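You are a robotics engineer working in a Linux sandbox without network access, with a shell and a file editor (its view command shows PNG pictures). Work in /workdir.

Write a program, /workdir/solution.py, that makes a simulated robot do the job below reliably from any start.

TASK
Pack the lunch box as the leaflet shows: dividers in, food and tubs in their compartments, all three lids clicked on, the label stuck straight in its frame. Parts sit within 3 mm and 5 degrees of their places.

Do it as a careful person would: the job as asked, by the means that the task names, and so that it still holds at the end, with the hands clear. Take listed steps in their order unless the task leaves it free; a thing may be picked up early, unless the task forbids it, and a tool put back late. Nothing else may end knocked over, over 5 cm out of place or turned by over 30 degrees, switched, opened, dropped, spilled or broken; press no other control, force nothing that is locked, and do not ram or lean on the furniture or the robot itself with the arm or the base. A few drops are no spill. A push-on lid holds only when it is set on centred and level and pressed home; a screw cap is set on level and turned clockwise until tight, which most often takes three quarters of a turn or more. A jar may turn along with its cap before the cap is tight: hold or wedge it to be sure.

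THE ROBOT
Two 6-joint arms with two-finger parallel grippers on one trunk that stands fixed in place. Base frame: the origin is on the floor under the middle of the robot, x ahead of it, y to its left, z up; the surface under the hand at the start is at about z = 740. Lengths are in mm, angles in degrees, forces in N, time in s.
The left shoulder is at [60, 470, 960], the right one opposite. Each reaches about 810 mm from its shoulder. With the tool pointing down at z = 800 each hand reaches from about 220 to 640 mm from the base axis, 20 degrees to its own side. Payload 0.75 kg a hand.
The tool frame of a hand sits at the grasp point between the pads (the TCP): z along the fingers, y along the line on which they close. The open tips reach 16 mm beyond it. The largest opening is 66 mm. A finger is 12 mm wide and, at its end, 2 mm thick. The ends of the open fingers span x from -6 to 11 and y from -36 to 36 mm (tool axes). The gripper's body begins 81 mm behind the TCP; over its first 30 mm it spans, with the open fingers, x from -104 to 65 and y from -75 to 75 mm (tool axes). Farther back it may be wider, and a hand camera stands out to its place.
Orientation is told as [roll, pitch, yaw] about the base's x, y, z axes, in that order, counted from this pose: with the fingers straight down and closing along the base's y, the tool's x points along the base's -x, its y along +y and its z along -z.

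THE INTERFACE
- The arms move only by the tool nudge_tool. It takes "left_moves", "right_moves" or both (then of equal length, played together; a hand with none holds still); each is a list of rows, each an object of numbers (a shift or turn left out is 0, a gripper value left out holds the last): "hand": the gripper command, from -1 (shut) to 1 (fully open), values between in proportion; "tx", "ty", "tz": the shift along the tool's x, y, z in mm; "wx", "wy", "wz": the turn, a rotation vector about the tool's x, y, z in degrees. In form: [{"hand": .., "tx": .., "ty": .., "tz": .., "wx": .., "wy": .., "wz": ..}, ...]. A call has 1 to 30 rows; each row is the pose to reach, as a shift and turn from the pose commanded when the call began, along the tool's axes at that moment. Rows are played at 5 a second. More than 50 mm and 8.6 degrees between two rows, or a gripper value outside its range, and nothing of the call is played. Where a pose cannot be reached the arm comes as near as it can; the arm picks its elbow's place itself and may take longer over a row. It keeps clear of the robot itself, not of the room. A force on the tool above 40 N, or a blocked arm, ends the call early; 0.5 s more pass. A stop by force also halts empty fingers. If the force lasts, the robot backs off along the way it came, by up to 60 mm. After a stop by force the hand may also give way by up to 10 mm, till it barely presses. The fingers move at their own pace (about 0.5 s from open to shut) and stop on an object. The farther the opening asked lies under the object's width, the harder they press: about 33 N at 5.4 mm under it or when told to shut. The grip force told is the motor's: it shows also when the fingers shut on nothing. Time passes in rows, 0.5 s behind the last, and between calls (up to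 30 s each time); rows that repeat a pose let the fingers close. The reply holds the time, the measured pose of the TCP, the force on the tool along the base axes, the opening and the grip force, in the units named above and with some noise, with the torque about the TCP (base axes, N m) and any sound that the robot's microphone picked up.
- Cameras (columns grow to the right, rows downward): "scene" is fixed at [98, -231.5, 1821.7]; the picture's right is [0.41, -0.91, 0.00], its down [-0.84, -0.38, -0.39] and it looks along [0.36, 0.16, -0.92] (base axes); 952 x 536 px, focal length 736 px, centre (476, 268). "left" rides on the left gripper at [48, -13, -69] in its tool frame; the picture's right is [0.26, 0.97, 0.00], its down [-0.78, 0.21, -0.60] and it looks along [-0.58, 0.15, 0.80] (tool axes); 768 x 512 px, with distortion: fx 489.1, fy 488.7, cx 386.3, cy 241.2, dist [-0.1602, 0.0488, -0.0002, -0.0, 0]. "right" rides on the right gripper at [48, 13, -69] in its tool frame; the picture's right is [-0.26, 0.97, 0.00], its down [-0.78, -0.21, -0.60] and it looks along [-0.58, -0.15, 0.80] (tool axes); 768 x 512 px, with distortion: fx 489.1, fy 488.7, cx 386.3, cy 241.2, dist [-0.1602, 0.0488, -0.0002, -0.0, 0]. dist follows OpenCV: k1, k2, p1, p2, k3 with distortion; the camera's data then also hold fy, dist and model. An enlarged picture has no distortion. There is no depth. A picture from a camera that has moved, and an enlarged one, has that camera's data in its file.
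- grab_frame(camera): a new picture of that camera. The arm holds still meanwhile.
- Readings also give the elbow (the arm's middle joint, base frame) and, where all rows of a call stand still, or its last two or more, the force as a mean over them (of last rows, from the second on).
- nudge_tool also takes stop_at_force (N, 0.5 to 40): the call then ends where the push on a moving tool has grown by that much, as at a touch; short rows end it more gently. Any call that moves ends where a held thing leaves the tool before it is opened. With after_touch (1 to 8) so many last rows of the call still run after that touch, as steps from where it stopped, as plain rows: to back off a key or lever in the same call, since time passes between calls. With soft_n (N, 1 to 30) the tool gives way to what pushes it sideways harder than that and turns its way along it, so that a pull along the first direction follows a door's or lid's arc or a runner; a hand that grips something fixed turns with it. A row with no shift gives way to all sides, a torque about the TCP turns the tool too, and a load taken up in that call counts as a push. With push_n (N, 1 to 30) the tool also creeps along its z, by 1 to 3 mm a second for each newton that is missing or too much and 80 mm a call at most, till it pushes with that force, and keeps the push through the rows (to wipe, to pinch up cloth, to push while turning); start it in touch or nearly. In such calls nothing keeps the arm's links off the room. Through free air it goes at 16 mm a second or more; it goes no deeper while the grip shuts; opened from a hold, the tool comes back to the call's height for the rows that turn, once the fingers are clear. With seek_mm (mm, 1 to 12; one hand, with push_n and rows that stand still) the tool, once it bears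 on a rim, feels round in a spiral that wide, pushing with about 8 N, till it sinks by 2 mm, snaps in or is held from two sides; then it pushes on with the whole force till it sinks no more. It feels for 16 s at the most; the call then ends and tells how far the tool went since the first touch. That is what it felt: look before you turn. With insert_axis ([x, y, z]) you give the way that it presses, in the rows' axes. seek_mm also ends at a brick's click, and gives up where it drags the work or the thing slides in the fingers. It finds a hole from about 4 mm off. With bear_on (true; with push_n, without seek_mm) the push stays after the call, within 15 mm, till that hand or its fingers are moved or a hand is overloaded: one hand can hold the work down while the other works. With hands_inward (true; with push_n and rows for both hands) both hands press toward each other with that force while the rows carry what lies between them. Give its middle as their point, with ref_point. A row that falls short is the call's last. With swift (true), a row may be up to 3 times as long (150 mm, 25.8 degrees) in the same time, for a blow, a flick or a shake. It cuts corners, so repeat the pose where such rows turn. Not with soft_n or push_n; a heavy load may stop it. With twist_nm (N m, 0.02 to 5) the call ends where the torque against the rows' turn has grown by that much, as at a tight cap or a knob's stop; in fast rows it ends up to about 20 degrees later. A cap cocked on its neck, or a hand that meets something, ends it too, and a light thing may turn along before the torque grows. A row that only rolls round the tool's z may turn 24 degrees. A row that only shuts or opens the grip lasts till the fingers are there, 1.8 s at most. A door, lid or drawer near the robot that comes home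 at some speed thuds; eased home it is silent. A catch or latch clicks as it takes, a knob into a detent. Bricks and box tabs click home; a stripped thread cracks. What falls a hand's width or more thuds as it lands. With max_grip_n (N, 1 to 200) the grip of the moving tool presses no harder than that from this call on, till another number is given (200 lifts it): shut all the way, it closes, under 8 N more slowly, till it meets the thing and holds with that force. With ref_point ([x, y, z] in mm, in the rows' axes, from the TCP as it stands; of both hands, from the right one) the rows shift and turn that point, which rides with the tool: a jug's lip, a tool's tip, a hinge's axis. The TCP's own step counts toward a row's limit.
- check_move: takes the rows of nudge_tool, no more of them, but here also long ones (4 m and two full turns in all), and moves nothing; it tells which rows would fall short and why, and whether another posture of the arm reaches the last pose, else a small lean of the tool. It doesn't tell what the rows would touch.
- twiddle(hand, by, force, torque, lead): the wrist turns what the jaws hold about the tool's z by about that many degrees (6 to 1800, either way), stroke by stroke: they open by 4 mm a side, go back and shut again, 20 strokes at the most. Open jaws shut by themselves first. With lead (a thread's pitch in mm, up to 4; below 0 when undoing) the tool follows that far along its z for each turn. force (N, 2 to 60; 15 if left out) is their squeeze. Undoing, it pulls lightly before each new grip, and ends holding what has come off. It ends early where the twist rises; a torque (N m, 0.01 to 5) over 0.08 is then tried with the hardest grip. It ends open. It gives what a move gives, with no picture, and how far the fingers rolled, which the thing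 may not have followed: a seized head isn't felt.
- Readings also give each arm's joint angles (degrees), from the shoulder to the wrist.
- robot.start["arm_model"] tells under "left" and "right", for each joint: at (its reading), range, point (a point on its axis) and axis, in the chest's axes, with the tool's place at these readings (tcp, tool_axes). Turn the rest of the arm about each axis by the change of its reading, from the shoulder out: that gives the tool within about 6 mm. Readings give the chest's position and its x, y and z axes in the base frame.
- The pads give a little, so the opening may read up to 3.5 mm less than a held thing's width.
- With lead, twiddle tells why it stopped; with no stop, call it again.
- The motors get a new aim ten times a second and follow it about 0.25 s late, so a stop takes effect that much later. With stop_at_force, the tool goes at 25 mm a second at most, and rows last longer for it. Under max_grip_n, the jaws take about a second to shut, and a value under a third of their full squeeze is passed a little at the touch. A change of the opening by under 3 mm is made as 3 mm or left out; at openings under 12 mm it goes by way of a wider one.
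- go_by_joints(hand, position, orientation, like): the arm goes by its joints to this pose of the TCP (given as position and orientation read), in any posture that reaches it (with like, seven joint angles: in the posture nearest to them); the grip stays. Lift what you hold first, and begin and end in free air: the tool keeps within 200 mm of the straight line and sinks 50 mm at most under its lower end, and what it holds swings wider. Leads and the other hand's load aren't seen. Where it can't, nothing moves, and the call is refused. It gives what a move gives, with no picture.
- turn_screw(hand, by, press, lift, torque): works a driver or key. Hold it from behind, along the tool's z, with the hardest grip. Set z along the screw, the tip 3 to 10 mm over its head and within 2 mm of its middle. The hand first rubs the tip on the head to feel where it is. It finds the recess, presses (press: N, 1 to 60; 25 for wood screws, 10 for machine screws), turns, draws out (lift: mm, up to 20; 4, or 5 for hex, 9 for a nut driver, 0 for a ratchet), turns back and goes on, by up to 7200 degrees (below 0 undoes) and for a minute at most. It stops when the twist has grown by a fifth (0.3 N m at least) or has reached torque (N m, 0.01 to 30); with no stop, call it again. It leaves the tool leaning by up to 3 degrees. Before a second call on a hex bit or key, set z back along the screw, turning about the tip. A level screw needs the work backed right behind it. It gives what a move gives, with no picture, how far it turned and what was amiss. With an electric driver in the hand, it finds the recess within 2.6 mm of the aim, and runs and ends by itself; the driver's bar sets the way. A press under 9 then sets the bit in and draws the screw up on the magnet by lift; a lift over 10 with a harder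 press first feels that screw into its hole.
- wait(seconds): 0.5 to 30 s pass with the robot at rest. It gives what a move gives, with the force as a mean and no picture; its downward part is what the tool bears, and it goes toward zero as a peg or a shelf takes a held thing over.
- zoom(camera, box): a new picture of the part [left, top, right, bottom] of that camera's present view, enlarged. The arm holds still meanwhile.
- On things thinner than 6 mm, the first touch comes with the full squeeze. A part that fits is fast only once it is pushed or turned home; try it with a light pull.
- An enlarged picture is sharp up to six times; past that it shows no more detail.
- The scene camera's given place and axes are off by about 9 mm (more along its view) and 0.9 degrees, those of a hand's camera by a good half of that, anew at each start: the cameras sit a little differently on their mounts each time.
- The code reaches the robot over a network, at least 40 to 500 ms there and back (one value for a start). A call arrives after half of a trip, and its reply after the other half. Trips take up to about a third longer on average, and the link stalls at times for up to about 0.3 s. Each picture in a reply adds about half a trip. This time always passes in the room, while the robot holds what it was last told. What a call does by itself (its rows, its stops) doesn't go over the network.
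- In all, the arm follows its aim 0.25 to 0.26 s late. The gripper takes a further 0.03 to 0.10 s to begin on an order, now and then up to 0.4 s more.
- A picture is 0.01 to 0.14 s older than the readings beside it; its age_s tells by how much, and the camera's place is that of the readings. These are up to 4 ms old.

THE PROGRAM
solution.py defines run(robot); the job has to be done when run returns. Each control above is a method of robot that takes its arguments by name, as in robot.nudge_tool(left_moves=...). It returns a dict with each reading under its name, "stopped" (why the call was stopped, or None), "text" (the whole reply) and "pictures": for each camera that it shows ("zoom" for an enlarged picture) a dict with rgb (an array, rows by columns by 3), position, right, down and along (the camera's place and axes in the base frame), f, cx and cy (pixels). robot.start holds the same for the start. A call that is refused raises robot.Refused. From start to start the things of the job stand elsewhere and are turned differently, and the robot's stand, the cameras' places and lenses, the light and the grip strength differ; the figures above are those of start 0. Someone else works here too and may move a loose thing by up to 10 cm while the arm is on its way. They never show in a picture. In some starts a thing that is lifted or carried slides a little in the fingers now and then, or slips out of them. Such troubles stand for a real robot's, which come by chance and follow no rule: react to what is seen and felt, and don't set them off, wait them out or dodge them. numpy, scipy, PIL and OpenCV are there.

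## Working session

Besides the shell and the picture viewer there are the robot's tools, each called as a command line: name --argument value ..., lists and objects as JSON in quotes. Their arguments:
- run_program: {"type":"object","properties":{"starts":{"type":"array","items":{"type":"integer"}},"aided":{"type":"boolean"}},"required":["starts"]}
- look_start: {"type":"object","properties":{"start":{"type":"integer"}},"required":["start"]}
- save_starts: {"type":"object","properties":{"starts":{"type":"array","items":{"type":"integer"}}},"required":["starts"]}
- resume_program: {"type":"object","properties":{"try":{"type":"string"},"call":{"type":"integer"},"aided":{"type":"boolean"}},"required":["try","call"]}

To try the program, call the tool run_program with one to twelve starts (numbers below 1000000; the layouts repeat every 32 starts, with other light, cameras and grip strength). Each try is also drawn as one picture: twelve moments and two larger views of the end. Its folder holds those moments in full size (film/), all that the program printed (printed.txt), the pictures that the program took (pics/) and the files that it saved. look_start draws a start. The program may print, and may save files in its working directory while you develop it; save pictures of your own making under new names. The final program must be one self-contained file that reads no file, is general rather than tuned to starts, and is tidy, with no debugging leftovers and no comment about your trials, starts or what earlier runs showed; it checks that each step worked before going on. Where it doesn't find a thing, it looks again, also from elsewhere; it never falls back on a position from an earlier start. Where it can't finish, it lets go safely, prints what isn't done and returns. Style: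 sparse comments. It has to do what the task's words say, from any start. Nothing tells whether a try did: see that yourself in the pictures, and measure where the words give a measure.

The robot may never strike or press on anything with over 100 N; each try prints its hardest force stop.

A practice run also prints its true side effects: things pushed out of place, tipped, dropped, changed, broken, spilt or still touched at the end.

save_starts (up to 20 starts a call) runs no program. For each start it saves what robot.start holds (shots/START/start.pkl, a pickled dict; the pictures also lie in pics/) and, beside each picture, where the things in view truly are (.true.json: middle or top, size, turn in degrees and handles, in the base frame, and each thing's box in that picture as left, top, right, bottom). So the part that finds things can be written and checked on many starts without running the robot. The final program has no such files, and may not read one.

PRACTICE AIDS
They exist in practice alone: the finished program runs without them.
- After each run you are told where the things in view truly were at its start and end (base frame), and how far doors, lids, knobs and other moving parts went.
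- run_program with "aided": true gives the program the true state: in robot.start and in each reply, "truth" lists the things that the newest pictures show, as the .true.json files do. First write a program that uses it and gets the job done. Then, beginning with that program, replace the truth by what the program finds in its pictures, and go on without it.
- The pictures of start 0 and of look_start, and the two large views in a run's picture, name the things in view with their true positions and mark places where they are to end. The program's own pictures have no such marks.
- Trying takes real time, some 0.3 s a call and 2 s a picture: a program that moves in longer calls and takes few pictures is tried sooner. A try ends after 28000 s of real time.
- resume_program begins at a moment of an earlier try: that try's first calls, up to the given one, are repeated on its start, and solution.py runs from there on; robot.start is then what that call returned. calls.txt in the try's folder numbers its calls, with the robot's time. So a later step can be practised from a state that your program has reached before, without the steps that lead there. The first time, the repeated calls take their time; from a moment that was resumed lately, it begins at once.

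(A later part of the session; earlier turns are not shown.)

```bash
cd /workdir && cat src/70_job.py
```

```text
# ---------------------------------------------------------------- pick and place

SKIRT = 8.5
SMALL = (CROQUETTE, RIB, BITE, ROLL, RADISH, SAUCE, TUB_LID, CAPPED_TUB)
SLIDING = np.array([3.0, 0.7, 2.0, 0.5, 3.0, 2.0])


def holds(arm, kind):
    return arm.gap == 0 and arm.width > max(0.5, kind.width - 8)


class Packer(Cell):
    def lookout(self, arm, tool, thing, gap):
        """A pose close above a grasp from which the hand's camera sees the thing."""
        points, solids = hand_points(gap), self.solids()
        for height in range(80 if thing.kind is BIG_LID else int(thing.kind.height - thing.kind.hold) + 22, 130, 6):
            for pose in (tool * Pose([14, 0, height / tool.R[2, 2]]), tool * Pose([0, 0, height / tool.R[2, 2]])):
                if clearance([pose], points, solids)[0] > 11 and arm.joints(pose, None, 2, 2) is not None:
                    return pose
        return tool.up(CARRY - TABLE)

    def spot(self, arm, thing):
        """Corrects a loose thing's pose by the hand's camera; for a thing in the box, the arm's."""
        kind, before = thing.kind, thing.pose
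        if thing.box and kind is not BIG_LID:
            self.trimmed_glance(arm)
            return
        view = self.glance(arm)
        if isinstance(kind, Divider):
            pose, fitting, visible = fit_pose(kind, thing.pose, [view], LYING * [0, 1, 1, 1, 1, 0.3] + 0.01, 6.0)
            seen = fitting > 0.6 and visible > 0.06
            thing.put(pose, thing.box)
        elif kind is TUB_LID:
            seen = kind.traced(view, before)
            thing.put(seen or before)
        else:
            seen = self.resight(view, thing, 9, 0)
        if not seen:
            thing.put(before)
            # A small thing that the scene camera has twice put in the same place is there.
            if kind is BIG_LID or not (thing.last and norm(thing.last.p - before.p) < 3):
                thing.lose()
                raise Mishap("the %s isn't where it was" % kind.name)
        dbg("   spot", before.to(thing.pose)[[0, 1, 5]])

    def hide_others(self, view, thing):
        for solid in walls(self.box.pose, *BOX, 3):
            if (view.pose.p - solid.pose.p) @ unit((solid.pose.p - self.box.pose.p) * [1, 1, 0]) > 0:
                view.hide(solid.corners(), 2)
        for other in self.things:
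            if other.box and other is not thing and other.seat.p[2] + other.kind.height > thing.seat.p[2] + 10:
                view.hide(other.pose(other.kind.hull), 1.2 * view.pixels_per_mm(other.pose.p))

    def take(self, thing, plan):
        """Returns the thing's pose in tool axes."""
        arm, kind = plan.arm, thing.kind
        wide = max(plan.gap, 36 * (kind in (LONG, SHORT)))
        self.travel(arm, self.lookout(arm, thing.pose * plan.taking, thing, wide), gap=wide)
        self.spot(arm, thing)
        if wide > plan.gap:
            arm.set_gap(plan.gap)
        tool = thing.pose * plan.taking
        height = max(kind.height - kind.hold + 12, min(arm.pose.p[2] - tool.p[2], 45))
        above = tool * Pose([0, 0, height / tool.R[2, 2]])
        above = above if arm.joints(above, arm.q, 2, 2) is not None else tool.up(height)
        arm.go(above, speed=70)
        if plan.gap - grip_width(kind) < 12:
            arm.settle(above, 1.0, PAD, 2.5, 1.5)
        self.lower(arm, tool, 14 if thing.box else 45, 4.5 if kind in SMALL or thing.box else 7.5)
        # Rounded food that is gripped too high is squeezed out of the fingers.
        aim, tall = tool.up(-0.8 * (kind.rough > 1.5)), kind.height > 35
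        arm.rest(aim, 1.0 if thing.box else 2.2 if tall else 1.5, PAD, 2.5 if tall else 1.5, 1.2, 3)
        width = arm.set_gap(0, kind.squeeze, slack=False)
        dbg("   grip", tool.to(arm.pose), "width %.1f force %.1f" % (width, arm.reply[arm.side + "_finger_force"]))
        if abs(width - kind.width) > 4.5 or width < 0.8 or arm.pose(PAD)[2] - aim(PAD)[2] > 4.5:
            arm.set_gap(plan.gap)
            raise Mishap("the fingers missed the %s" % kind.name)
        held, ideal = arm.pose.inv() * thing.pose, plan.hanging.inv()
        ideal.p[[0, 2]] += (held(plan.taking(PAD)) - ideal(plan.taking(PAD)))[[0, 2]]
        roll = np.degrees(np.arcsin(plan.taking.R[1, 2]))
        if kind in (LONG, SHORT) and abs(roll) > 12:
            # Leaning fingers swing a divider's foot out and the rack with it, so that is drawn back.
            arm.go(arm.pose.shifted(thing.pose.R[:, 1] * (np.sign(roll) * 9 - roll)), speed=30, free=False)
        return ideal

    def lower(self, arm, goal, step, lag=4.5, speed=45):
        """Goes down in steps, so that whatever is in the way is only touched lightly."""
        way = arm.pose.p - goal.p
        way = way if norm(way[:2]) > 3.5 else UP * way[2]
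        count = max(1, int(np.ceil((way[2] - 2) / step)))
        for left in range(count - 1, -1, -1):
            stage = goal.shifted(way * left / count)
            done = arm.go(stage, speed=speed)
            dbg("      lower", stage.to(arm.pose), arm.force)
            if not done or arm.pose.p[2] - stage.p[2] > lag:
                # This lag says nothing about where the command lies.
                arm.command = arm.sent if done else arm.command
                raise Mishap("the %s hand met something on its way down" % arm.side)

    def withdraw(self, arm):
        """Draws the open fingers back along their own length."""
        back = arm.pose * Pose([0, 0, -26])
        if arm.pose.p[2] < CARRY + 10 and arm.pose.R[2, 2] > -0.995 and arm.joints(back, arm.q, 2, 2) is not None:
            arm.go(back, speed=50)

    def in_hand(self, arm, thing, held, views):
        if thing.kind in (LONG, SHORT):
            held = self.pivoted(arm, thing.kind, held, views[1])
            shift, fitting, gain = thing.kind.slid(views[0], arm.pose * held, 16)
            dbg("   slid %.1f fit %.2f gain %.2f" % (shift.p[0], fitting, gain))
            return held * shift if fitting > 0.9 and gain > 0.035 and norm(shift.p) > 3 else held
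        sigma = SLIDING / thing.kind.rough ** np.array([0, 1, 0.5, 1, 1, 2])
        pose, fitting, visible = fit_pose(thing.kind.boxed, arm.pose * held, views, sigma, 7.0, arm.pose * Pose(PAD))
        dbg("   in hand", held.to(arm.pose.inv() * pose), "fit %.2f vis %.2f" % (fitting, visible), pose.p, "%.1f %.1f" % (pose.yaw, pose.tilt), truth_of("", pose.p))
        return arm.pose.inv() * pose if fitting > 0.35 and visible > 0.15 else held

    def pivoted(self, arm, kind, held, view):
        """Seen nearly edge-on, a divider shows no more than how far it has turned between the pads."""
        def turned_by(angle):
            return Pose(PAD, ry(angle)) * Pose(-PAD) * held

        def angle_of(pose):
            return held.to(arm.pose.inv() * pose)[4]

        fits = [fit_pose(kind, arm.pose * turned_by(angle), [view], [1.5, 0.5, 1.5, 0.3, 8, 0.15], 3.0, arm.pose * Pose(PAD))
                for angle in (0, -7, 7, -14, 14, -20, 20)]
        pose, fitting, visible = max(fits, key=lambda fit: fit[1] * fit[2] - 0.0003 * abs(angle_of(fit[0])))
        angle = angle_of(pose)
        dbg("   pivoted %.1f fit %.2f vis %.2f" % (angle, fitting, visible), truth_of("", pose.p), Pose().to((arm.pose * turned_by(angle)).inv() * pose))
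        return turned_by(angle) if fitting > 0.5 and visible > 0.04 and abs(angle) > 2.5 else held

    def tool_for(self, kind, goal, held, plan):
        """The tool's pose that brings the held thing to its goal; round and soft things aren't set level anew."""
        tool = goal * held.inv()
        if kind.round or kind.rough > 1:
            R = (goal * plan.hanging).R
            R = R if kind.round else rz(goal.yaw - Pose(R=R @ held.R).yaw) @ R
            middle = UP * kind.height / 2
            # Let go from leaning fingers, a thing slides a little down the lower one.
            tool = Pose(goal(middle) - R @ held(middle) - 2.4 * R[2, 1] * R[:, 1] * [1, 1, 0], R)
        return tool

    def carry(self, thing, plan, held, seat):
        """Brings a gripped thing above its seat in the box or, with no seat, its spot on the table. Returns goal and held."""
        arm, kind = plan.arm, thing.kind
        goal = self.box.pose * seat if seat else plan.end
        tool = self.tool_for(kind, goal, held, plan)
        change = arm.pose.to(tool)
        if seat and norm(change[:3]) < 15 and norm(change[3:]) < 14 and kind not in (LONG, SHORT, TUB_LID, BIG_LID):
            arm.go(arm.pose.up(3), tool.up(3), speed=20)
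            return goal, held
        # Long things hang far down once they turn in the fingers.
        level, look = (CARRY + 30, CARRY + 22) if kind in (LONG, SHORT, BIG_LID) else (CARRY + 10, CARRY)
        while look > CARRY and arm.joints(tool.up(look - goal.p[2]), None, 6, 2) is None:
            look -= 2
        above = tool.up(look - goal.p[2] if seat else 25)
        self.travel(arm, above, thing, held, level=level)
        if not holds(arm, kind):
            raise Mishap("the %s slipped out" % kind.name)
        if not seat:
            return goal, held
        views = [self.box_view()]
        # Under the big lid the rim shows too poorly for more than a check.
        if not self.resight_box(views[0], 12, 4, 0.55 if kind is BIG_LID else 0.78):
            self.track_box()
        if norm((self.box.pose * seat).p - goal.p) > 12:
            raise Mishap("the box has moved")
        if norm(arm.pose.p - above.p) > 40:
            self.travel(arm, above, thing, held, level=level)
            views = [self.box_view()]
        if kind is BIG_LID:
            views.append(self.glance(arm))
        elif kind in (LONG, SHORT):
            views.append(self.trimmed_glance(arm, (arm.pose * held)(kind.hull)))
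        else:
            views = [self.trimmed_glance(arm, (arm.pose * held)(kind.hull))]
            for other in self.things:
                if other.box and kind.marks is None:
                    views[0].hide(other.pose(other.kind.hull))
        return self.box.pose * seat, self.in_hand(arm, thing, held, views)

    def set_down(self, thing, plan, goal, held, boxed):
        arm, kind = plan.arm, thing.kind
        tool = self.tool_for(kind, goal, held, plan)
        middle = held(UP * kind.height / 2)
        if kind is BIG_LID and boxed:
            self.hook_on(arm, goal, held)
            arm.set_gap(24)
            return thing.put(goal, self.box)
        if kind in (LONG, SHORT):
            seat = self.box.pose.inv() * goal
            self.slot_in(arm, thing, seat, held)
            goal = self.box.pose * seat
            arm.relax()
        elif boxed and kind is TUB_LID:
            arm.go(tool.up(9), speed=50)
            arm.settle(tool.up(9), 0.5, middle, 1.2, 1.0)
        elif boxed and arm.pose.p[2] > tool.p[2] + 15:
            entry = tool.up(TABLE + BOX[2] + 3 - goal.p[2])
            arm.go(entry, speed=50)
            arm.settle(entry, 1.2, middle, 2.0, 1.2)
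        if kind not in (LONG, SHORT):
            self.lower(arm, tool.up(1.5), 16 if boxed else 30)
            arm.rest(tool.up(1.5), 0.7 if boxed else 2.5, middle, 1.2, 1.2, 6)
        dbg("   release", tool.to(arm.pose), arm.force)
        if not holds(arm, kind):
            raise Mishap("the %s slipped out" % kind.name)
        gap = self.room_to_open(arm, thing, goal.p[2] if kind is not TUB_LID else TABLE)
        if arm.set_gap(gap, slack=False) < gap - 1.5:
            # Fingers that are wedged between the walls would drag the box along.
            arm.set_gap(arm.width)
        self.withdraw(arm)
        thing.put(goal, self.box if boxed else None)

    def slot_in(self, arm, thing, seat, held):
        """Dips one end of a divider between its guides, sets it against that wall, and then lets the other end in."""
        half, home = thing.kind.half[0], FLOOR - BOX[2]

        def tool(end, shift, first, second):
            slope = np.degrees(np.arcsin((second - first) / (2 * half)))
            return self.box.pose * seat * Pose([end * shift, 0, (first + second) / 2 - home], ry(end * slope)) * held.inv()

        def spare(end):
            q = arm.joints(tool(end, 5, -10, 9), arm.q, 0.5, 0.0)
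            return -np.inf if q is None else min(np.abs(q - arm.limits.T).min(), abs(q[4]))

        def centre(which, first, second):
            arm.settle(tool(end, 0.3, first, second), 1.4, held([which * half, 0, 0]), 2.5, 0.7, 1)
            dbg("      centre", end, tool(end, 0.3, first, second).to(arm.pose), arm.force)

        def push(shift, first, second):
            """Returns whether the box gave way. It turns as it does, so the aim follows it."""
            nonlocal held
            tip, before = np.array([end * half, 0, 8]), self.box.pose * seat
            arm.go(tool(end, shift, first, second), speed=20, free=False)
            dbg("      slot", end, tool(end, shift, first, second).to(arm.pose), arm.force)
            seen = self.resight_box(self.box_view(), 12, 4)
            held = held * Pose([tip[0] - ((self.box.pose * seat).inv() * arm.pose * held)(tip)[0], 0, 0])
            dbg("      drag", seen, (before.inv() * self.box.pose * seat)(tip) - tip, "%.2f" % (before.inv() * self.box.pose * seat).yaw)
            return not seen or end * ((before.inv() * self.box.pose * seat)(tip) - tip)[0] > 0.9

        # Each try drags the box a little, so the ends take turns where the arm allows.
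        end = max((1, -1), key=spare)
        end, thing.dips = -end if thing.dips % 2 and spare(-end) > 8 else end, thing.dips + 1
        arm.go(tool(end, -5, 7, 26), speed=50)
        arm.settle(tool(end, -5, 7, 26), 1.2, held([end * half, 0, 0]), 2.0, 0.5, 6)
        arm.go(tool(end, -5, -3, 16), speed=20, free=False)
        if not any(push(shift, -8, 10) for shift in (3.5, 3, 3, 3, 3)):
            raise Mishap("the %s doesn't meet the wall" % thing.kind.name)
        centre(end, -8, 10)
        push(2, -12, -3.5)
        arm.go(tool(end, 0.8, -12, -3.5), tool(end, 0.5, -12, -8.5), speed=15, free=False)
        centre(-end, -12, -8.5)
        seated = tool(end, 0, home, home)
        try:
            self.lower(arm, tool(end, 0.3, -16, -16), 15, 5.5, 20)
            self.lower(arm, seated, 8, 6)
        except Mishap:
            # Caught at one end, it turns and wedges, and would lift the box unless it is set level first.
            held = self.pivoted(arm, thing.kind, held, self.glance(arm))
            arm.go(tool(end, 0, -6, -6), speed=15, free=False)
            raise
        arm.go(seated.up(max(-5, arm.pose.p[2] - seated.p[2] - 6)), speed=20, free=False)

    def hook_on(self, arm, goal, held):
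        """Hangs one corner of the big lid over the box, draws it against the walls and then lets the rest down."""
        far = -np.sign(held.inv().p[0])
        side = -np.sign(goal.inv()(arm.shoulder)[1])
        outward = np.array([far, side, 0.0])
        corner = outward * BOX + UP * SKIRT

        def tool(shift, height, lean):
            lid = goal * Pose(corner + shift * outward + height * UP, rot(lean * np.array([-5 * side, 3.5 * far, 0])))
            return lid * Pose(-corner) * held.inv()

        arm.go(tool(3, SKIRT + 5, 1), speed=40)
        arm.settle(tool(3, SKIRT + 5, 1), 1.2, held(corner), 1.5, 0.6)
        for stage in (tool(3, 1.5, 1), tool(-2.5, 1.5, 1), tool(-2.5, 0.5, 0.4), tool(-2, -1.5, 0)):
            arm.go(stage, speed=14, free=False)
            dbg("      hook", stage.to(arm.pose), arm.force, truth_of("cream"))

    def room_to_open(self, arm, thing, floor):
        """The opening that leaves the fingers about as far from other things as from the one they let go."""
        solids = self.solids(thing) + [Solid(standing(0, 0, 0), 2000, 2000, floor - 1)]
        for play in (9, 7, 5.5, 4.5, 3.5):
            gap = min(OPENING, arm.width + 2 * play)
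            if clearance([arm.pose], hand_points(round(gap)), solids)[0] > play / 2 - 1:
                break
        return gap

    def free_room(self):
        """Points of the table and the tray, and how far each is from anything that isn't a known loose thing."""
        centre, half = (440, 50), (250, 370)
        view = self.scene(centre, half)
        top, seen, grid = view.flat(view.rgb, centre, half, TABLE, 2.0)
        level = top.mean(2)
        plain = seen & (np.ptp(top, axis=2) < 0.14 * level) & (np.abs(np.log(level / cv2.medianBlur(level, 5))) < 0.05)
        plain &= np.abs(np.log(level / view.brightness)) < 0.35
        for thing in self.things:
            if thing.pose and thing.kind in SMALL:
                plain |= solid_of(thing.kind, thing.pose).distance(grid + 15 * UP) < 22
        plain[:3] = plain[-3:] = plain[:, :3] = plain[:, -3:] = False
        room = 2.0 * cv2.distanceTransform(cv2.medianBlur(plain.view(np.uint8), 3), cv2.DIST_L2, 5)
        return grid, np.minimum(room, solid_of(LUNCH_BOX, self.box.pose).distance(grid + 15 * UP))

    def relay(self, thing, goal, solids, ground, aside):
        """The cost of going by way of a free spot, and the plan to that spot."""
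        kind, (grid, room), best = thing.kind, ground, (np.inf, None)
        for solid in solids:
            room = np.minimum(room, solid.distance(grid + 8 * UP))
        reach = np.array([np.linalg.norm((grid - arm.shoulder)[..., :2], axis=-1) for arm in self.arms])
        distances = [norm((thing.pose.p - arm.shoulder)[:2]) for arm in self.arms]
        # The best spots are in easy reach of both hands; a far thing may first have to be drawn nearer to one.
        wishes = [(np.abs(reach.max(0) - 560), False)] * 6
        if min(distances) > 640 or aside:
            wishes += [(np.abs(reach[np.argmin(distances)] - 580), True)] * 4
        barred = (room < kind.half[1] + 7) | (np.linalg.norm(grid - thing.pose.p, axis=-1) < 100 * aside)
        cramped = 3 * np.maximum(kind.half[0] + 30 - room, 0) + 1e4 * barred
        for unease, roundabout in wishes:
            index = np.unravel_index((unease + cramped).argmin(), room.shape)
            if cramped[index] >= 1e4 or best[0] < 8:
                break
            for yaw in (0,) if kind.round else range(0, 180, 30):
                spot = standing(*grid[index][:2], self.floor_at(grid[index]), yaw)
                if Solid(spot, *kind.half, 10, kind.corner).distance(grid[room < 1] + 5 * UP).min(initial=9) < 6:
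                    continue
                second = best_plan(self.arms, kind, spot, goal, solids, self.leaflet)
                rest = second.cost if second else 14 if roundabout and (aside or unease[index] < 40) else np.inf
                first = rest < best[0] and best_plan(self.arms, kind, thing.pose, spot, solids, self.leaflet)
                if first and first.cost + rest < best[0]:
                    best = (first.cost + rest, first)
            cramped[np.linalg.norm(grid - grid[index], axis=-1) < 30] = 2e4
        return best

    def choose(self, thing, aside, ground, without=None):
        """The plan for a thing's next move, what it costs with what must follow, and whether it ends in the box."""
        kind, goal, solids = thing.kind, self.box.pose * thing.place, self.solids(thing, without)
        plan = not aside and best_plan(self.arms, kind, thing.pose, goal, solids, self.leaflet,
                                       (4, 2.5, 1) if thing.box and kind is not BIG_LID else (7, 4.5),
                                       (lambda arm, q: 10 * self.covering(arm, q)) if kind is BIG_LID else None)
        cost = plan.cost if plan else np.inf
        if kind in SMALL and (not plan or cost > 12 and not thing.box):
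            detour, first = self.relay(thing, goal, solids, ground(), aside)
            if detour + 6 < cost:
                return first, detour, False
        return plan, cost, True

    def in_the_way(self, thing, ground, most):
        """A neighbour, or something between the hands, without which a thing could be moved for less than most."""
        def distance(other):
            return min(norm(other.pose.p - thing.pose.p), 50 + norm(other.pose.p[:2] - [440, 0]) + 100 * bool(other.box))

        others = [other for other in self.things if other is not thing and other.pose and other.kind in SMALL]
        options = [(self.choose(thing, False, ground, other)[1], k, other)
                   for k, other in enumerate(sorted(others, key=distance)[:4])]
        return next((other for cost, _, other in sorted(options) if cost < most and self.choose(other, True, ground)[0]), None)

    def move(self, thing, aside=False):
        """One pick and place toward the thing's place, or to a spot aside. Returns whether it went to its place."""
        kind, ground = thing.kind, functools.lru_cache(self.free_room)
        if self.tumbled(thing):
            plan = not thing.box and rolling_plan(self.arms, kind, thing.pose, thing.foot, self.solids(thing), self.leaflet)
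            dbg("ROLL", plan and (plan.cost, plan.arm.side, 180 - plan.taking.tilt, 180 - plan.hanging.tilt))
            if plan:
                return self.follow(thing, plan, False)
            aside = True
        plan, cost, boxed = self.choose(thing, aside, ground)
        neighbour = (cost > 30 and not aside or not plan and thing.foot is not None) and self.in_the_way(thing, ground, cost - 14)
        if neighbour:
            self.fetch(neighbour, aside=True)
            return False
        if not plan:
            raise Stuck("the %s can't be brought to its place" % kind.name)
        dbg(thing.kind.name, plan.arm.side, "boxed" if boxed else "relay", "cost %.1f lean %.0f" % (plan.cost, 180 - plan.taking.tilt), plan.end.p, plan.arm.joints(thing.pose * plan.taking), plan.arm.joints(plan.end * plan.hanging))
        return self.follow(thing, plan, boxed)

    def follow(self, thing, plan, boxed):
        boxed = self.deliver(thing, plan, self.take(thing, plan), boxed)
        self.park(plan.arm)
        return boxed

    def tumbled(self, thing):
        """Whether a bite that has fallen lies the wrong way up."""
        if thing.falls and thing.kind is BITE:
            view = self.scene(thing.pose.p, 30)
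            self.hide_others(view, thing)
            thing.foot = BITE.foot(view, thing.pose)
            dbg("LOOK", thing.pose.p, truth_of("bite", thing.pose.p), thing.foot)
        return thing.foot is not None

    def deliver(self, thing, plan, held, boxed):
        """Carries a gripped thing to the end of its plan; if it won't go there, back to where it came from."""
        arm, kind, seat = plan.arm, thing.kind, self.box.pose.inv() * plan.end if boxed else None
        origin, back = (thing.pose, thing.box and thing.seat), False
        thing.lose()
        for attempt in range(6):
            try:
                goal, held = self.carry(thing, plan, held, seat)
                self.set_down(thing, plan, goal, held, bool(seat))
                return boxed and not back
            except Mishap as mishap:
                dbg("   mishap", mishap)
                if not holds(arm, kind):
                    thing.falls += 1
                    thing.lose((arm.pose * held).p)
                    if seat and norm((self.box.pose * seat).p - thing.last.p) < 25 and kind not in (LONG, SHORT):
                        thing.put(self.box.pose * seat, self.box)
                    raise
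                if (attempt > 2 or isinstance(mishap, OutOfReach)) and kind not in (LONG, SHORT):
                    (plan.end, seat), back = origin, True
        raise Failed("the %s doesn't go into its place" % kind.name)

    def fetch(self, thing, aside=False):
        """Goes on until a thing has been set down at its place, or aside."""
        spotted = False
        while True:
            checkpoint(self)
            thing.tries += 1
            if thing.tries > 16:
                raise Failed("the %s isn't in its place" % thing.kind.name)
            try:
                if not thing.pose:
                    self.find(thing)
                if not thing.box and not spotted:
                    self.update(thing)
                spotted = False
                if self.move(thing, aside) or aside and not thing.box:
                    return
            except Mishap as mishap:
                dbg("   mishap", mishap)
                spotted = isinstance(mishap, OutOfReach)
                for arm in self.arms:
                    if arm.gap:
                        self.withdraw(arm)
                    self.park(arm)
                if thing.pose and not thing.box and thing.tries % 3 == 0:
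                    thing.lose()
                self.inspect()
                if not aside and thing.miss()[0] < 2.3 and thing.miss()[1] < 4:
                    return

    def inspect(self):
        """Measures where the things in the box lie."""
        view = self.track_box()
        blocked = view.hidden.copy()
        for thing in self.things:
            view.hidden = blocked.copy()
            if thing.slotted:
                self.resight_divider(view, thing)
            elif thing.box:
                self.hide_others(view, thing)
                seen = self.resight(view, thing, 8, 2 if thing.kind.half[0] > 50 else 12)
                dbg("   lies", thing.kind.name, seen, thing.place.to(thing.seat)[[0, 1]], "%.1f" % wrap(thing.seat.yaw - thing.place.yaw, 180), true_seat(thing))
                if not seen and thing.shown(view) > 0.4:
                    thing.lose()
                else:
                    self.tumbled(thing)

    def resight_divider(self, view, thing):
        """The one that went in last may stand with an end beside its guides."""
        newest = thing is [other for other in self.things if other.box][-1]
        for first, second in itertools.product((0, 7.5, -7.5) if newest else (0,), repeat=2):
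            guess = standing(0, (first + second) / 2, 0, np.degrees((second - first) / (2 * thing.kind.half[0])))
            pose, fitting, _ = fit_pose(thing.kind, self.box.pose * thing.place * guess, [view],
                                        [0.01, 0.6, 0.02, 0.02, 0.02, 0.3 if first or second else 0.09], 1.5)
            dbg("   lies", thing.kind.name, "%.2f" % fitting, first, second, (self.box.pose * thing.place).to(pose)[[0, 1]], true_seat(thing))
            if fitting > 0.7:
                return thing.put(pose, self.box)

    def pack(self, things):
        """Moves the things in their order until all lie in their places."""
        while True:
            amiss = [thing for thing in things if max(thing.miss()[0], 0.62 * thing.miss()[1]) > thing.limit]
            for thing in things:
                thing.limit = thing.limit if thing in amiss else max(thing.limit, 2.3)
            if not amiss:
                return
            thing, middle_bite = amiss[0], self.of_kind(BITE)[-1]
            thing.placings += bool(thing.box)
            thing.limit = 1.7 + 0.25 * thing.placings
            try:
                if thing.kind is BITE and thing is not middle_bite and middle_bite.box:
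                    self.fetch(middle_bite, aside=True)
                self.fetch(thing)
            except Stuck:
                if thing.miss()[0] > 10 or thing.miss()[1] > 16:
                    raise
                thing.limit = 10
            self.inspect()
```

```bash
cd /workdir && cat src/10_core.py; ls *.py dev/; cat t_rad.py t_rad2.py t_fr2.py 2>/dev/null || cat dev/t_rad.py dev/t_rad2.py dev/t_fr2.py
```

```text
"""Packs the lunch box: dividers, food, tubs, three lids and the label."""
import copy
import functools
import itertools

import cv2
import numpy as np
from scipy.ndimage import gaussian_filter1d, map_coordinates, maximum_filter1d

TABLE = 740.0
UP = np.array([0.0, 0.0, 1.0])
DOWNWARD = np.diag([-1.0, 1.0, -1.0])


class Failed(Exception):
    pass


class Stuck(Failed):
    """No hand gets at a thing."""


class Mishap(Failed):
    """A step went wrong in a way that a new look and a new try may mend."""


class OutOfReach(Mishap):
    def __init__(self, arm):
        super().__init__("the %s hand can't reach its place" % arm.side)


def unit(v):
    v = np.asarray(v, float)
    return v / (np.linalg.norm(v, axis=-1, keepdims=True) + 1e-12)


def norm(v):
    return float(np.linalg.norm(v))


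def wrap(angle, period=360.0):
    return (angle + period / 2) % period - period / 2


def rot(vector):
    """Rotation matrix of a rotation vector in degrees."""
    return cv2.Rodrigues(np.radians(np.asarray(vector, float)))[0]


def rotvec(R):
    sine = np.array([R[2, 1] - R[1, 2], R[0, 2] - R[2, 0], R[1, 0] - R[0, 1]]) / 2
    angle = np.arctan2(norm(sine), (np.trace(R) - 1) / 2)
    if angle > 3.0:
        return np.degrees(cv2.Rodrigues(np.ascontiguousarray(R))[0].ravel())
    return np.degrees(angle) * unit(sine)


def rx(angle):
    return rot([angle, 0, 0])


def ry(angle):
    return rot([0, angle, 0])


def rz(angle):
    return rot([0, 0, angle])


def bearing(v):
    return float(np.degrees(np.arctan2(v[1], v[0])))


def heading(angle):
    return np.array([np.cos(np.radians(angle)), np.sin(np.radians(angle)), 0.0])


class Pose:
    def __init__(self, p=(0, 0, 0), R=np.eye(3)):
        self.p, self.R = np.array(p, float), np.array(R, float)

    def __mul__(self, other):
        return Pose(self.p + self.R @ other.p, self.R @ other.R)

    def __call__(self, points):
        return np.asarray(points, float) @ self.R.T + self.p

    def inv(self):
        return Pose(-self.R.T @ self.p, self.R.T)

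    def shifted(self, shift):
        return Pose(self.p + shift, self.R)

    def up(self, height):
        return self.shifted(UP * height)

    def nudged(self, x):
        """Shifted by x[:3] and turned about its own origin by x[3:], in the outer axes."""
        return Pose(self.p + x[:3], rot(x[3:6]) @ self.R)

    def to(self, other):
        return np.r_[other.p - self.p, rotvec(other.R @ self.R.T)]

    def toward(self, other, part):
        return self.nudged(self.to(other) * part)

    @property
    def yaw(self):
        return bearing(self.R[:, 0])

    @property
    def tilt(self):
        return float(np.degrees(np.arccos(np.clip(self.R[2, 2], -1, 1))))


def standing(x, y, z, yaw=0.0):
    return Pose([x, y, z], rz(yaw))


def solve(residual, x, sigma, mean=None, scale=None, rounds=4):
    """Gauss-Newton with a Gaussian prior and, given a scale, Cauchy weights. Returns x and the data's information."""
    x = np.array(x, float)
    mean = np.zeros(len(x)) if mean is None else mean
    prior = 1 / np.asarray(sigma, float) ** 2
    for _ in range(rounds):
        r = residual(x)
        J = np.column_stack([(residual(x + step) - r) / 0.01 for step in 0.01 * np.eye(len(x))])
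        dx = np.zeros(len(x))
        for _ in range(1 if scale is None else 4):
            w = np.ones(len(r)) if scale is None else 1 / (1 + ((r + J @ dx) / scale) ** 2)
            info = J.T @ (J * w[:, None])
            dx = -np.linalg.solve(info + np.diag(prior), J.T @ (w * r) + prior * (x - mean))
        x += dx
        if np.abs(dx).max() < 0.02:
            break
    return x, info


# ---------------------------------------------------------------- pictures

def told_pose(picture):
    u, _, vt = np.linalg.svd(np.array([picture["right"], picture["down"], picture["along"]], float).T)
    return Pose(picture["position"], u @ vt)


class View:
    """A picture with the calibrated pose of its camera."""

    def __init__(self, picture, pose, white=(1, 1, 1)):
        self.pose, self.white = pose, np.array(white, float)
        rgb = picture["rgb"].astype(np.float32) / np.float32(white)
        # A clipped channel is no darker than the others.
        self.rgb = rgb + np.clip((picture["rgb"] - np.float32(244)) / 8, 0, 1) * (rgb.max(2, keepdims=True) - rgb)
        self.f = np.array([picture["f"], picture.get("fy", picture["f"])], float)
        self.centre = np.array([picture["cx"], picture["cy"]], float)
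        self.dist = np.array(picture.get("dist", np.zeros(5)), float)
        self.size = np.array(self.rgb.shape[1::-1])
        self.grey = self.rgb.mean(2)
        self.hidden = np.zeros(self.grey.shape, bool)
        self.brightness = self.table_brightness()

    def table_brightness(self):
        rgb = self.rgb[::4, ::4].reshape(-1, 3)
        level = rgb.mean(1)
        plain = (np.ptp(rgb, axis=1) < 0.15 * level) & (level > 0.5 * np.percentile(level, 85))
        return float(np.percentile(level[plain], 40)) if plain.sum() > 50 else float(np.percentile(level, 70))

    def hide(self, points, margin=3):
        """Marks what a convex body covers."""
        ahead = (points - self.pose.p) @ self.pose.R[:, 2] > 5
        if ahead.sum() > 2:
            hull = cv2.convexHull(np.int32(np.clip(np.round(self.project(points[ahead])), -9000, 9000)))
            cv2.fillConvexPoly(self.hidden.view(np.uint8), hull, 1)
            cv2.polylines(self.hidden.view(np.uint8), [hull], True, 1, int(2 * margin) + 1)

    def warp(self, r2):
        return 1 + r2 * (self.dist[0] + r2 * (self.dist[1] + r2 * self.dist[4]))

    def project(self, points, pose=None):
        pose = pose or self.pose
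        local = (np.asarray(points, float) - pose.p) @ pose.R
        xy = local[..., :2] / np.maximum(local[..., 2:], 1.0)
        return xy * self.warp(np.minimum((xy ** 2).sum(-1, keepdims=True), 2.0)) * self.f + self.centre

    def rays(self, uv):
        seen = xy = (np.asarray(uv, float) - self.centre) / self.f
        for _ in range(10):
            xy = seen / self.warp((xy ** 2).sum(-1, keepdims=True))
        return unit(np.concatenate([xy, np.ones_like(xy[..., :1])], -1) @ self.pose.R.T)

    def on_level(self, uv, z):
        rays = self.rays(uv)
        return self.pose.p + rays * (z - self.pose.p[2]) / np.minimum(rays[..., 2:], -0.05)

    def sample(self, image, uv, outside=np.nan):
        return map_coordinates(image, [uv[..., 1], uv[..., 0]], order=1, cval=outside)

    def shows(self, points, margin=3):
        uv = self.project(points)
        inside = ((uv >= margin) & (uv < self.size - 1 - margin)).all(-1)
        col, row = np.moveaxis(np.clip(np.round(uv), 0, self.size - 1).astype(int), -1, 0)
        return inside & ~self.hidden[row, col]

    def pixels_per_mm(self, point):
        return self.f[0] / max((point - self.pose.p) @ self.pose.R[:, 2], 20.0)

    def ridges(self, width, point, rest=0.0):
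        """A copy that shows what is brighter than its ground and, near a point, narrower than this, and a share of the rest."""
        view, size = copy.copy(self), 2 * int(width * self.pixels_per_mm(point) / 2) + 1
        smooth = cv2.GaussianBlur(self.rgb, (0, 0), 0.8) + 10
        ground = cv2.morphologyEx(smooth, cv2.MORPH_OPEN, cv2.getStructuringElement(cv2.MORPH_ELLIPSE, (size, size)))
        view.rgb, view.brightness = np.log(smooth / ground) + rest * np.log(ground), 0.3
        view.grey = view.rgb.mean(2)
        return view

    def flat(self, image, centre, half, z, step):
        """The image as seen from above on the level z; rows run along x, columns along y."""
        xs, ys = (c + np.arange(-h, h + step / 2, step) for c, h in zip(centre, np.broadcast_to(half, 2)))
        grid = np.stack(np.broadcast_arrays(xs[:, None], ys[None], z), -1)
        blur = step * self.pixels_per_mm(grid[len(xs) // 2, len(ys) // 2]) / 2.5
        if blur > 0.6:
            image = cv2.GaussianBlur(image, (0, 0), blur)
        top = cv2.remap(image, self.project(grid).astype(np.float32), None, cv2.INTER_LINEAR,
                        borderMode=cv2.BORDER_REPLICATE)
        return top, self.shows(grid, 1), grid

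    def edges(self, image, outline, reach, least, pose=None):
        """Where the image falls, going outward, within reach pixels of each point of an outline."""
        points, outward, along = outline
        uv = self.project(points, pose)
        tangent = unit(self.project(points + 0.3 * along, pose) - uv)
        normal = tangent[:, ::-1] * [1, -1]
        normal *= np.where(((self.project(points + 0.3 * outward, pose) - uv) * normal).sum(1) < 0, -1, 1)[:, None]
        offsets = np.arange(-reach - 3, reach + 3.01, 0.5)
        line = uv[:, None] + offsets[None, :, None] * normal[:, None]
        profile = self.sample(image, line)
        unseen = np.isnan(profile) | (self.sample(self.hidden.view(np.uint8), line, 1) > 0)
        fall = -2 * gaussian_filter1d(np.nan_to_num(profile), 1.5, axis=1, order=1)
        unseen = maximum_filter1d(unseen, 11, axis=1)
        fall[unseen] = 0
        peak = (fall > np.roll(fall, 1, 1)) & (fall >= np.roll(fall, -1, 1)) & (np.abs(offsets) <= reach)
        best = np.clip((fall * peak * (1 - 0.5 * (offsets / (reach + 1)) ** 2)).argmax(1), 1, len(offsets) - 2)
        k = np.arange(len(best))
        a, b, c = fall[k, best - 1], fall[k, best], fall[k, best + 1]
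        found = peak[k, best] & (b > least) & (a > 0) & (c > 0)
        offset = offsets[best] + np.clip(0.25 * (a - c) / np.minimum(a - 2 * b + c, -1e-9), -0.5, 0.5)
        return found, uv + offset[:, None] * normal, normal, ~unseen[:, len(offsets) // 2]


def segment(start, end, outward, step):
    start, end = np.array(start, float), np.array(end, float)
    n = max(2, int(norm(end - start) / step) + 1)
    return np.stack([np.linspace(start, end, n), np.tile(outward, (n, 1)), np.tile(unit(end - start), (n, 1))])


def joined(parts):
    return np.concatenate(list(parts), 1)


def rectangle(a, b, z, corner, step):
    return joined([segment([corner - a, s * b, z], [a - corner, s * b, z], [0, s, 0], step) for s in (1, -1)]
                  + [segment([s * a, corner - b, z], [s * a, b - corner, z], [s, 0, 0], step) for s in (1, -1)])


def frame_marks(a, b, z, corner=2, step=2):
    """Both edges of a bright line round a rectangle."""
    inner = rectangle(a - 2.4, b - 2.4, z, corner, step)
    inner[1] *= -1
    return joined([rectangle(a, b, z, corner, step), inner])


def circle(radius, z, n=60):
    outward = np.array([heading(a) for a in np.arange(n) * 360 / n])
    return np.stack([outward * radius + UP * z, outward, np.cross(UP, outward)])


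def placed(pose, outline):
    return np.stack([pose(outline[0]), outline[1] @ pose.R.T, outline[2] @ pose.R.T])


def fit_edges(parts, sigma, reaches, x=None, slack=0.6):
    """Fits parameters so that outlines meet the edges in pictures.

    Each part is (view, image, least step, outline as a function of the parameters). Returns the parameters,
    their information, how many points lie on an edge and how many are in sight.
    """
    x = np.zeros(len(sigma)) if x is None else x
    info, hits, in_sight = np.zeros((len(x), len(x))), 0, 0
    for reach in reaches:
        marks = [view.edges(image, outline(x), reach, least) for view, image, least, outline in parts]
        scale = max(slack, reach / 5)

        def residual(y):
            return np.concatenate([((part[0].project(part[3](y)[0][ok]) - uv[ok]) * normal[ok]).sum(1)
                                   for part, (ok, uv, normal, _) in zip(parts, marks)]) / scale

        in_sight = sum(int(mark[3].sum()) for mark in marks)
        if sum(mark[0].sum() for mark in marks) < 4:
            return x, 0 * info, 0, in_sight
        x, info = solve(residual, x, sigma, scale=1.0, rounds=2)
        hits = int((np.abs(residual(x)) < 2).sum())
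    return x, info, hits, in_sight
solution.py
t_exp.py
t_fing.py
t_fing2.py
t_fing3.py
t_fing4.py
t_fr.py
t_fr2.py
t_fr3.py
t_l40.py
t_l79.py
t_rad.py
t_rad2.py

dev/:
band.npy
base0.py
build.sh
cal0.pkl
cal0.py
cal007.pkl
cal1.py
cal2.py
calls.py
ed.py
ev.py
ev.sh
fing.py
food.pkl
kin0.py
lagfit.py
lib.py
log.sh
m.py
mkdata.py
scene007.pkl
score.py
see.py
servo_log.py
sheet.py
stiff.py
stiff2.py
sum.sh
surv.py
t_23.py
t_band.py
t_bias.py
t_box.py
t_cal.py
t_cal2.py
t_cal3.py
t_cal4.py
t_choose.py
t_cmd.py
t_creep.py
t_crop.py
t_drift.py
t_ends.py
t_fit.py
t_guide.py
t_hand.py
t_hand2.py
t_joint.py
t_lab.py
t_lab2.py
t_label.py
t_last.py
t_lid.py
t_lid2.py
t_lid3.py
t_lid4.py
t_lids.py
t_look.py
t_mask.py
t_piv.py
t_plan.py
t_prof.py
t_rel.py
t_relay.py
t_rib.py
t_room.py
t_scene.py
t_scene2.py
t_search.py
t_shape.py
t_slips.py
t_slips2.py
t_slot.py
t_spot.py
t_stats.py
t_trim.py
t_tub.py
t_tum.py
t_tum2.py
t_tum3.py
vis0.py
wrap.py
x_all.py
x_big.py
x_big2.py
x_close.py
x_common.py
x_div.py
x_drop.py
x_hook.py
x_lab.py
x_lab2.py
x_lab3.py
x_lab_common.py
x_lid.py
x_lid2.py
x_look.py
x_pack.py
x_probe.py
x_servo.py
x_survey.py
x_tubs.py
x_tum.py
x_zoom.py
exec(open('/workdir/dev/lib.py').read())
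V=views('055_start76')
for k in (61,66,67):
    v=V[k]; c=search(v,RADISH,np.array([448,-43.]),30,TABLE)
    P=standing(447.3,-41.5,TABLE)
    print(k,v.brightness,[(round(s,2),p.p[:2]) for s,p in c[:3]],RADISH.likeness(v,P)); RADISH.traced(v,P)
exec(open('/workdir/dev/lib.py').read())
ims=[]
for n,k,P in (('055_start76',61,standing(447.3,-41.5,TABLE)),('055_start76',66,standing(447.3,-41.5,TABLE)),('055_start80',None,standing(356,-21,TABLE))):
    V=views(n); k=k or [c for c in V if V[c].name.startswith('zoom')][4]; v=V[k]; u=v.project(P.p+20*UP).astype(int); r=int(45*v.pixels_per_mm(P.p))
    g=RADISH.image(v.rgb,v.brightness)
    for im in (np.clip(v.rgb*0.85,0,255),np.dstack([np.clip(80+g*30,0,255)]*3)):
        ims.append(cv2.resize(np.uint8(im[u[1]-r:u[1]+r,u[0]-r:u[0]+r]),(300,300),interpolation=cv2.INTER_CUBIC))
    print(v.rgb[u[1]-2,u[0]-r:u[0]-r//3].round().T)
save('v/a.png',sheet(ims,6,1.0))
exec(open('/workdir/dev/lib.py').read())
def dbg(*a): pass
data=pickle.load(open('/tmp/fr.pkl','rb'))
def unpack(e):
    v=View(dict(rgb=e[0],f=e[1][0],fy=e[1][1],cx=e[2][0],cy=e[2][1],dist=e[3]),Pose(e[4],e[5]),e[7])
    v.hidden=np.unpackbits(e[6])[:v.hidden.size].reshape(v.hidden.shape).astype(bool); return v
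J=Job.__new__(Job); top=Pose(UP*CLOSED_BOX.height)
def alone(view,frame,sig=[2,2,1,0.02,0.02,2],starts=((0,0),(-2.5,0),(2.5,0),(0,-2.5),(0,2.5))):
    lines=view.ridges(6,frame.p); box=frame*top.inv()
    gs=[box*Pose([x,y,0]) for x,y in starts]
    gs+=[p for _,p in search(lines,CLOSED_BOX,box.p,9,box.p[2],box.yaw,2,True)[:1]]
    fits=[fit_pose(CLOSED_BOX,g,[lines],sig,2.5,g*top) for g in gs]
    b,f,v=max(fits,key=lambda fit:fit[1]-0.015*norm(fit[0].p-box.p))
    return (b*top if f>0.5 and v>0.1 else None),f,v
if __name__=='__main__':
  E=[]
  for n,p,R,vs,final,last in data:
    vs=[unpack(e) for e in vs]; f0=J.frame_seen([vs[0]],Pose(p,R)*top,12)
    if not f0: print(n,'no overview'); continue
    a=b=f0
    for v in vs[1:]:
        a=J.frame_seen([vs[0],v],a) or a
        r=alone(v,b); b=r[0] or b
    try: ma,mb=(J.label_miss(vs[-1],f,0).p[:2]-[0,SLACK]-final[:2] for f in (a,b))
    except Mishap: print(n,'no band'); continue
    E.append(np.r_[ma,mb]); print(n,final[:2],ma,mb,'%.2f %.2f'%r[1:],(f0.inv()*b).p)
  E=np.array(E); print(E.mean(0),E.std(0),np.median(np.abs(E-np.median(E,0)),0))
```

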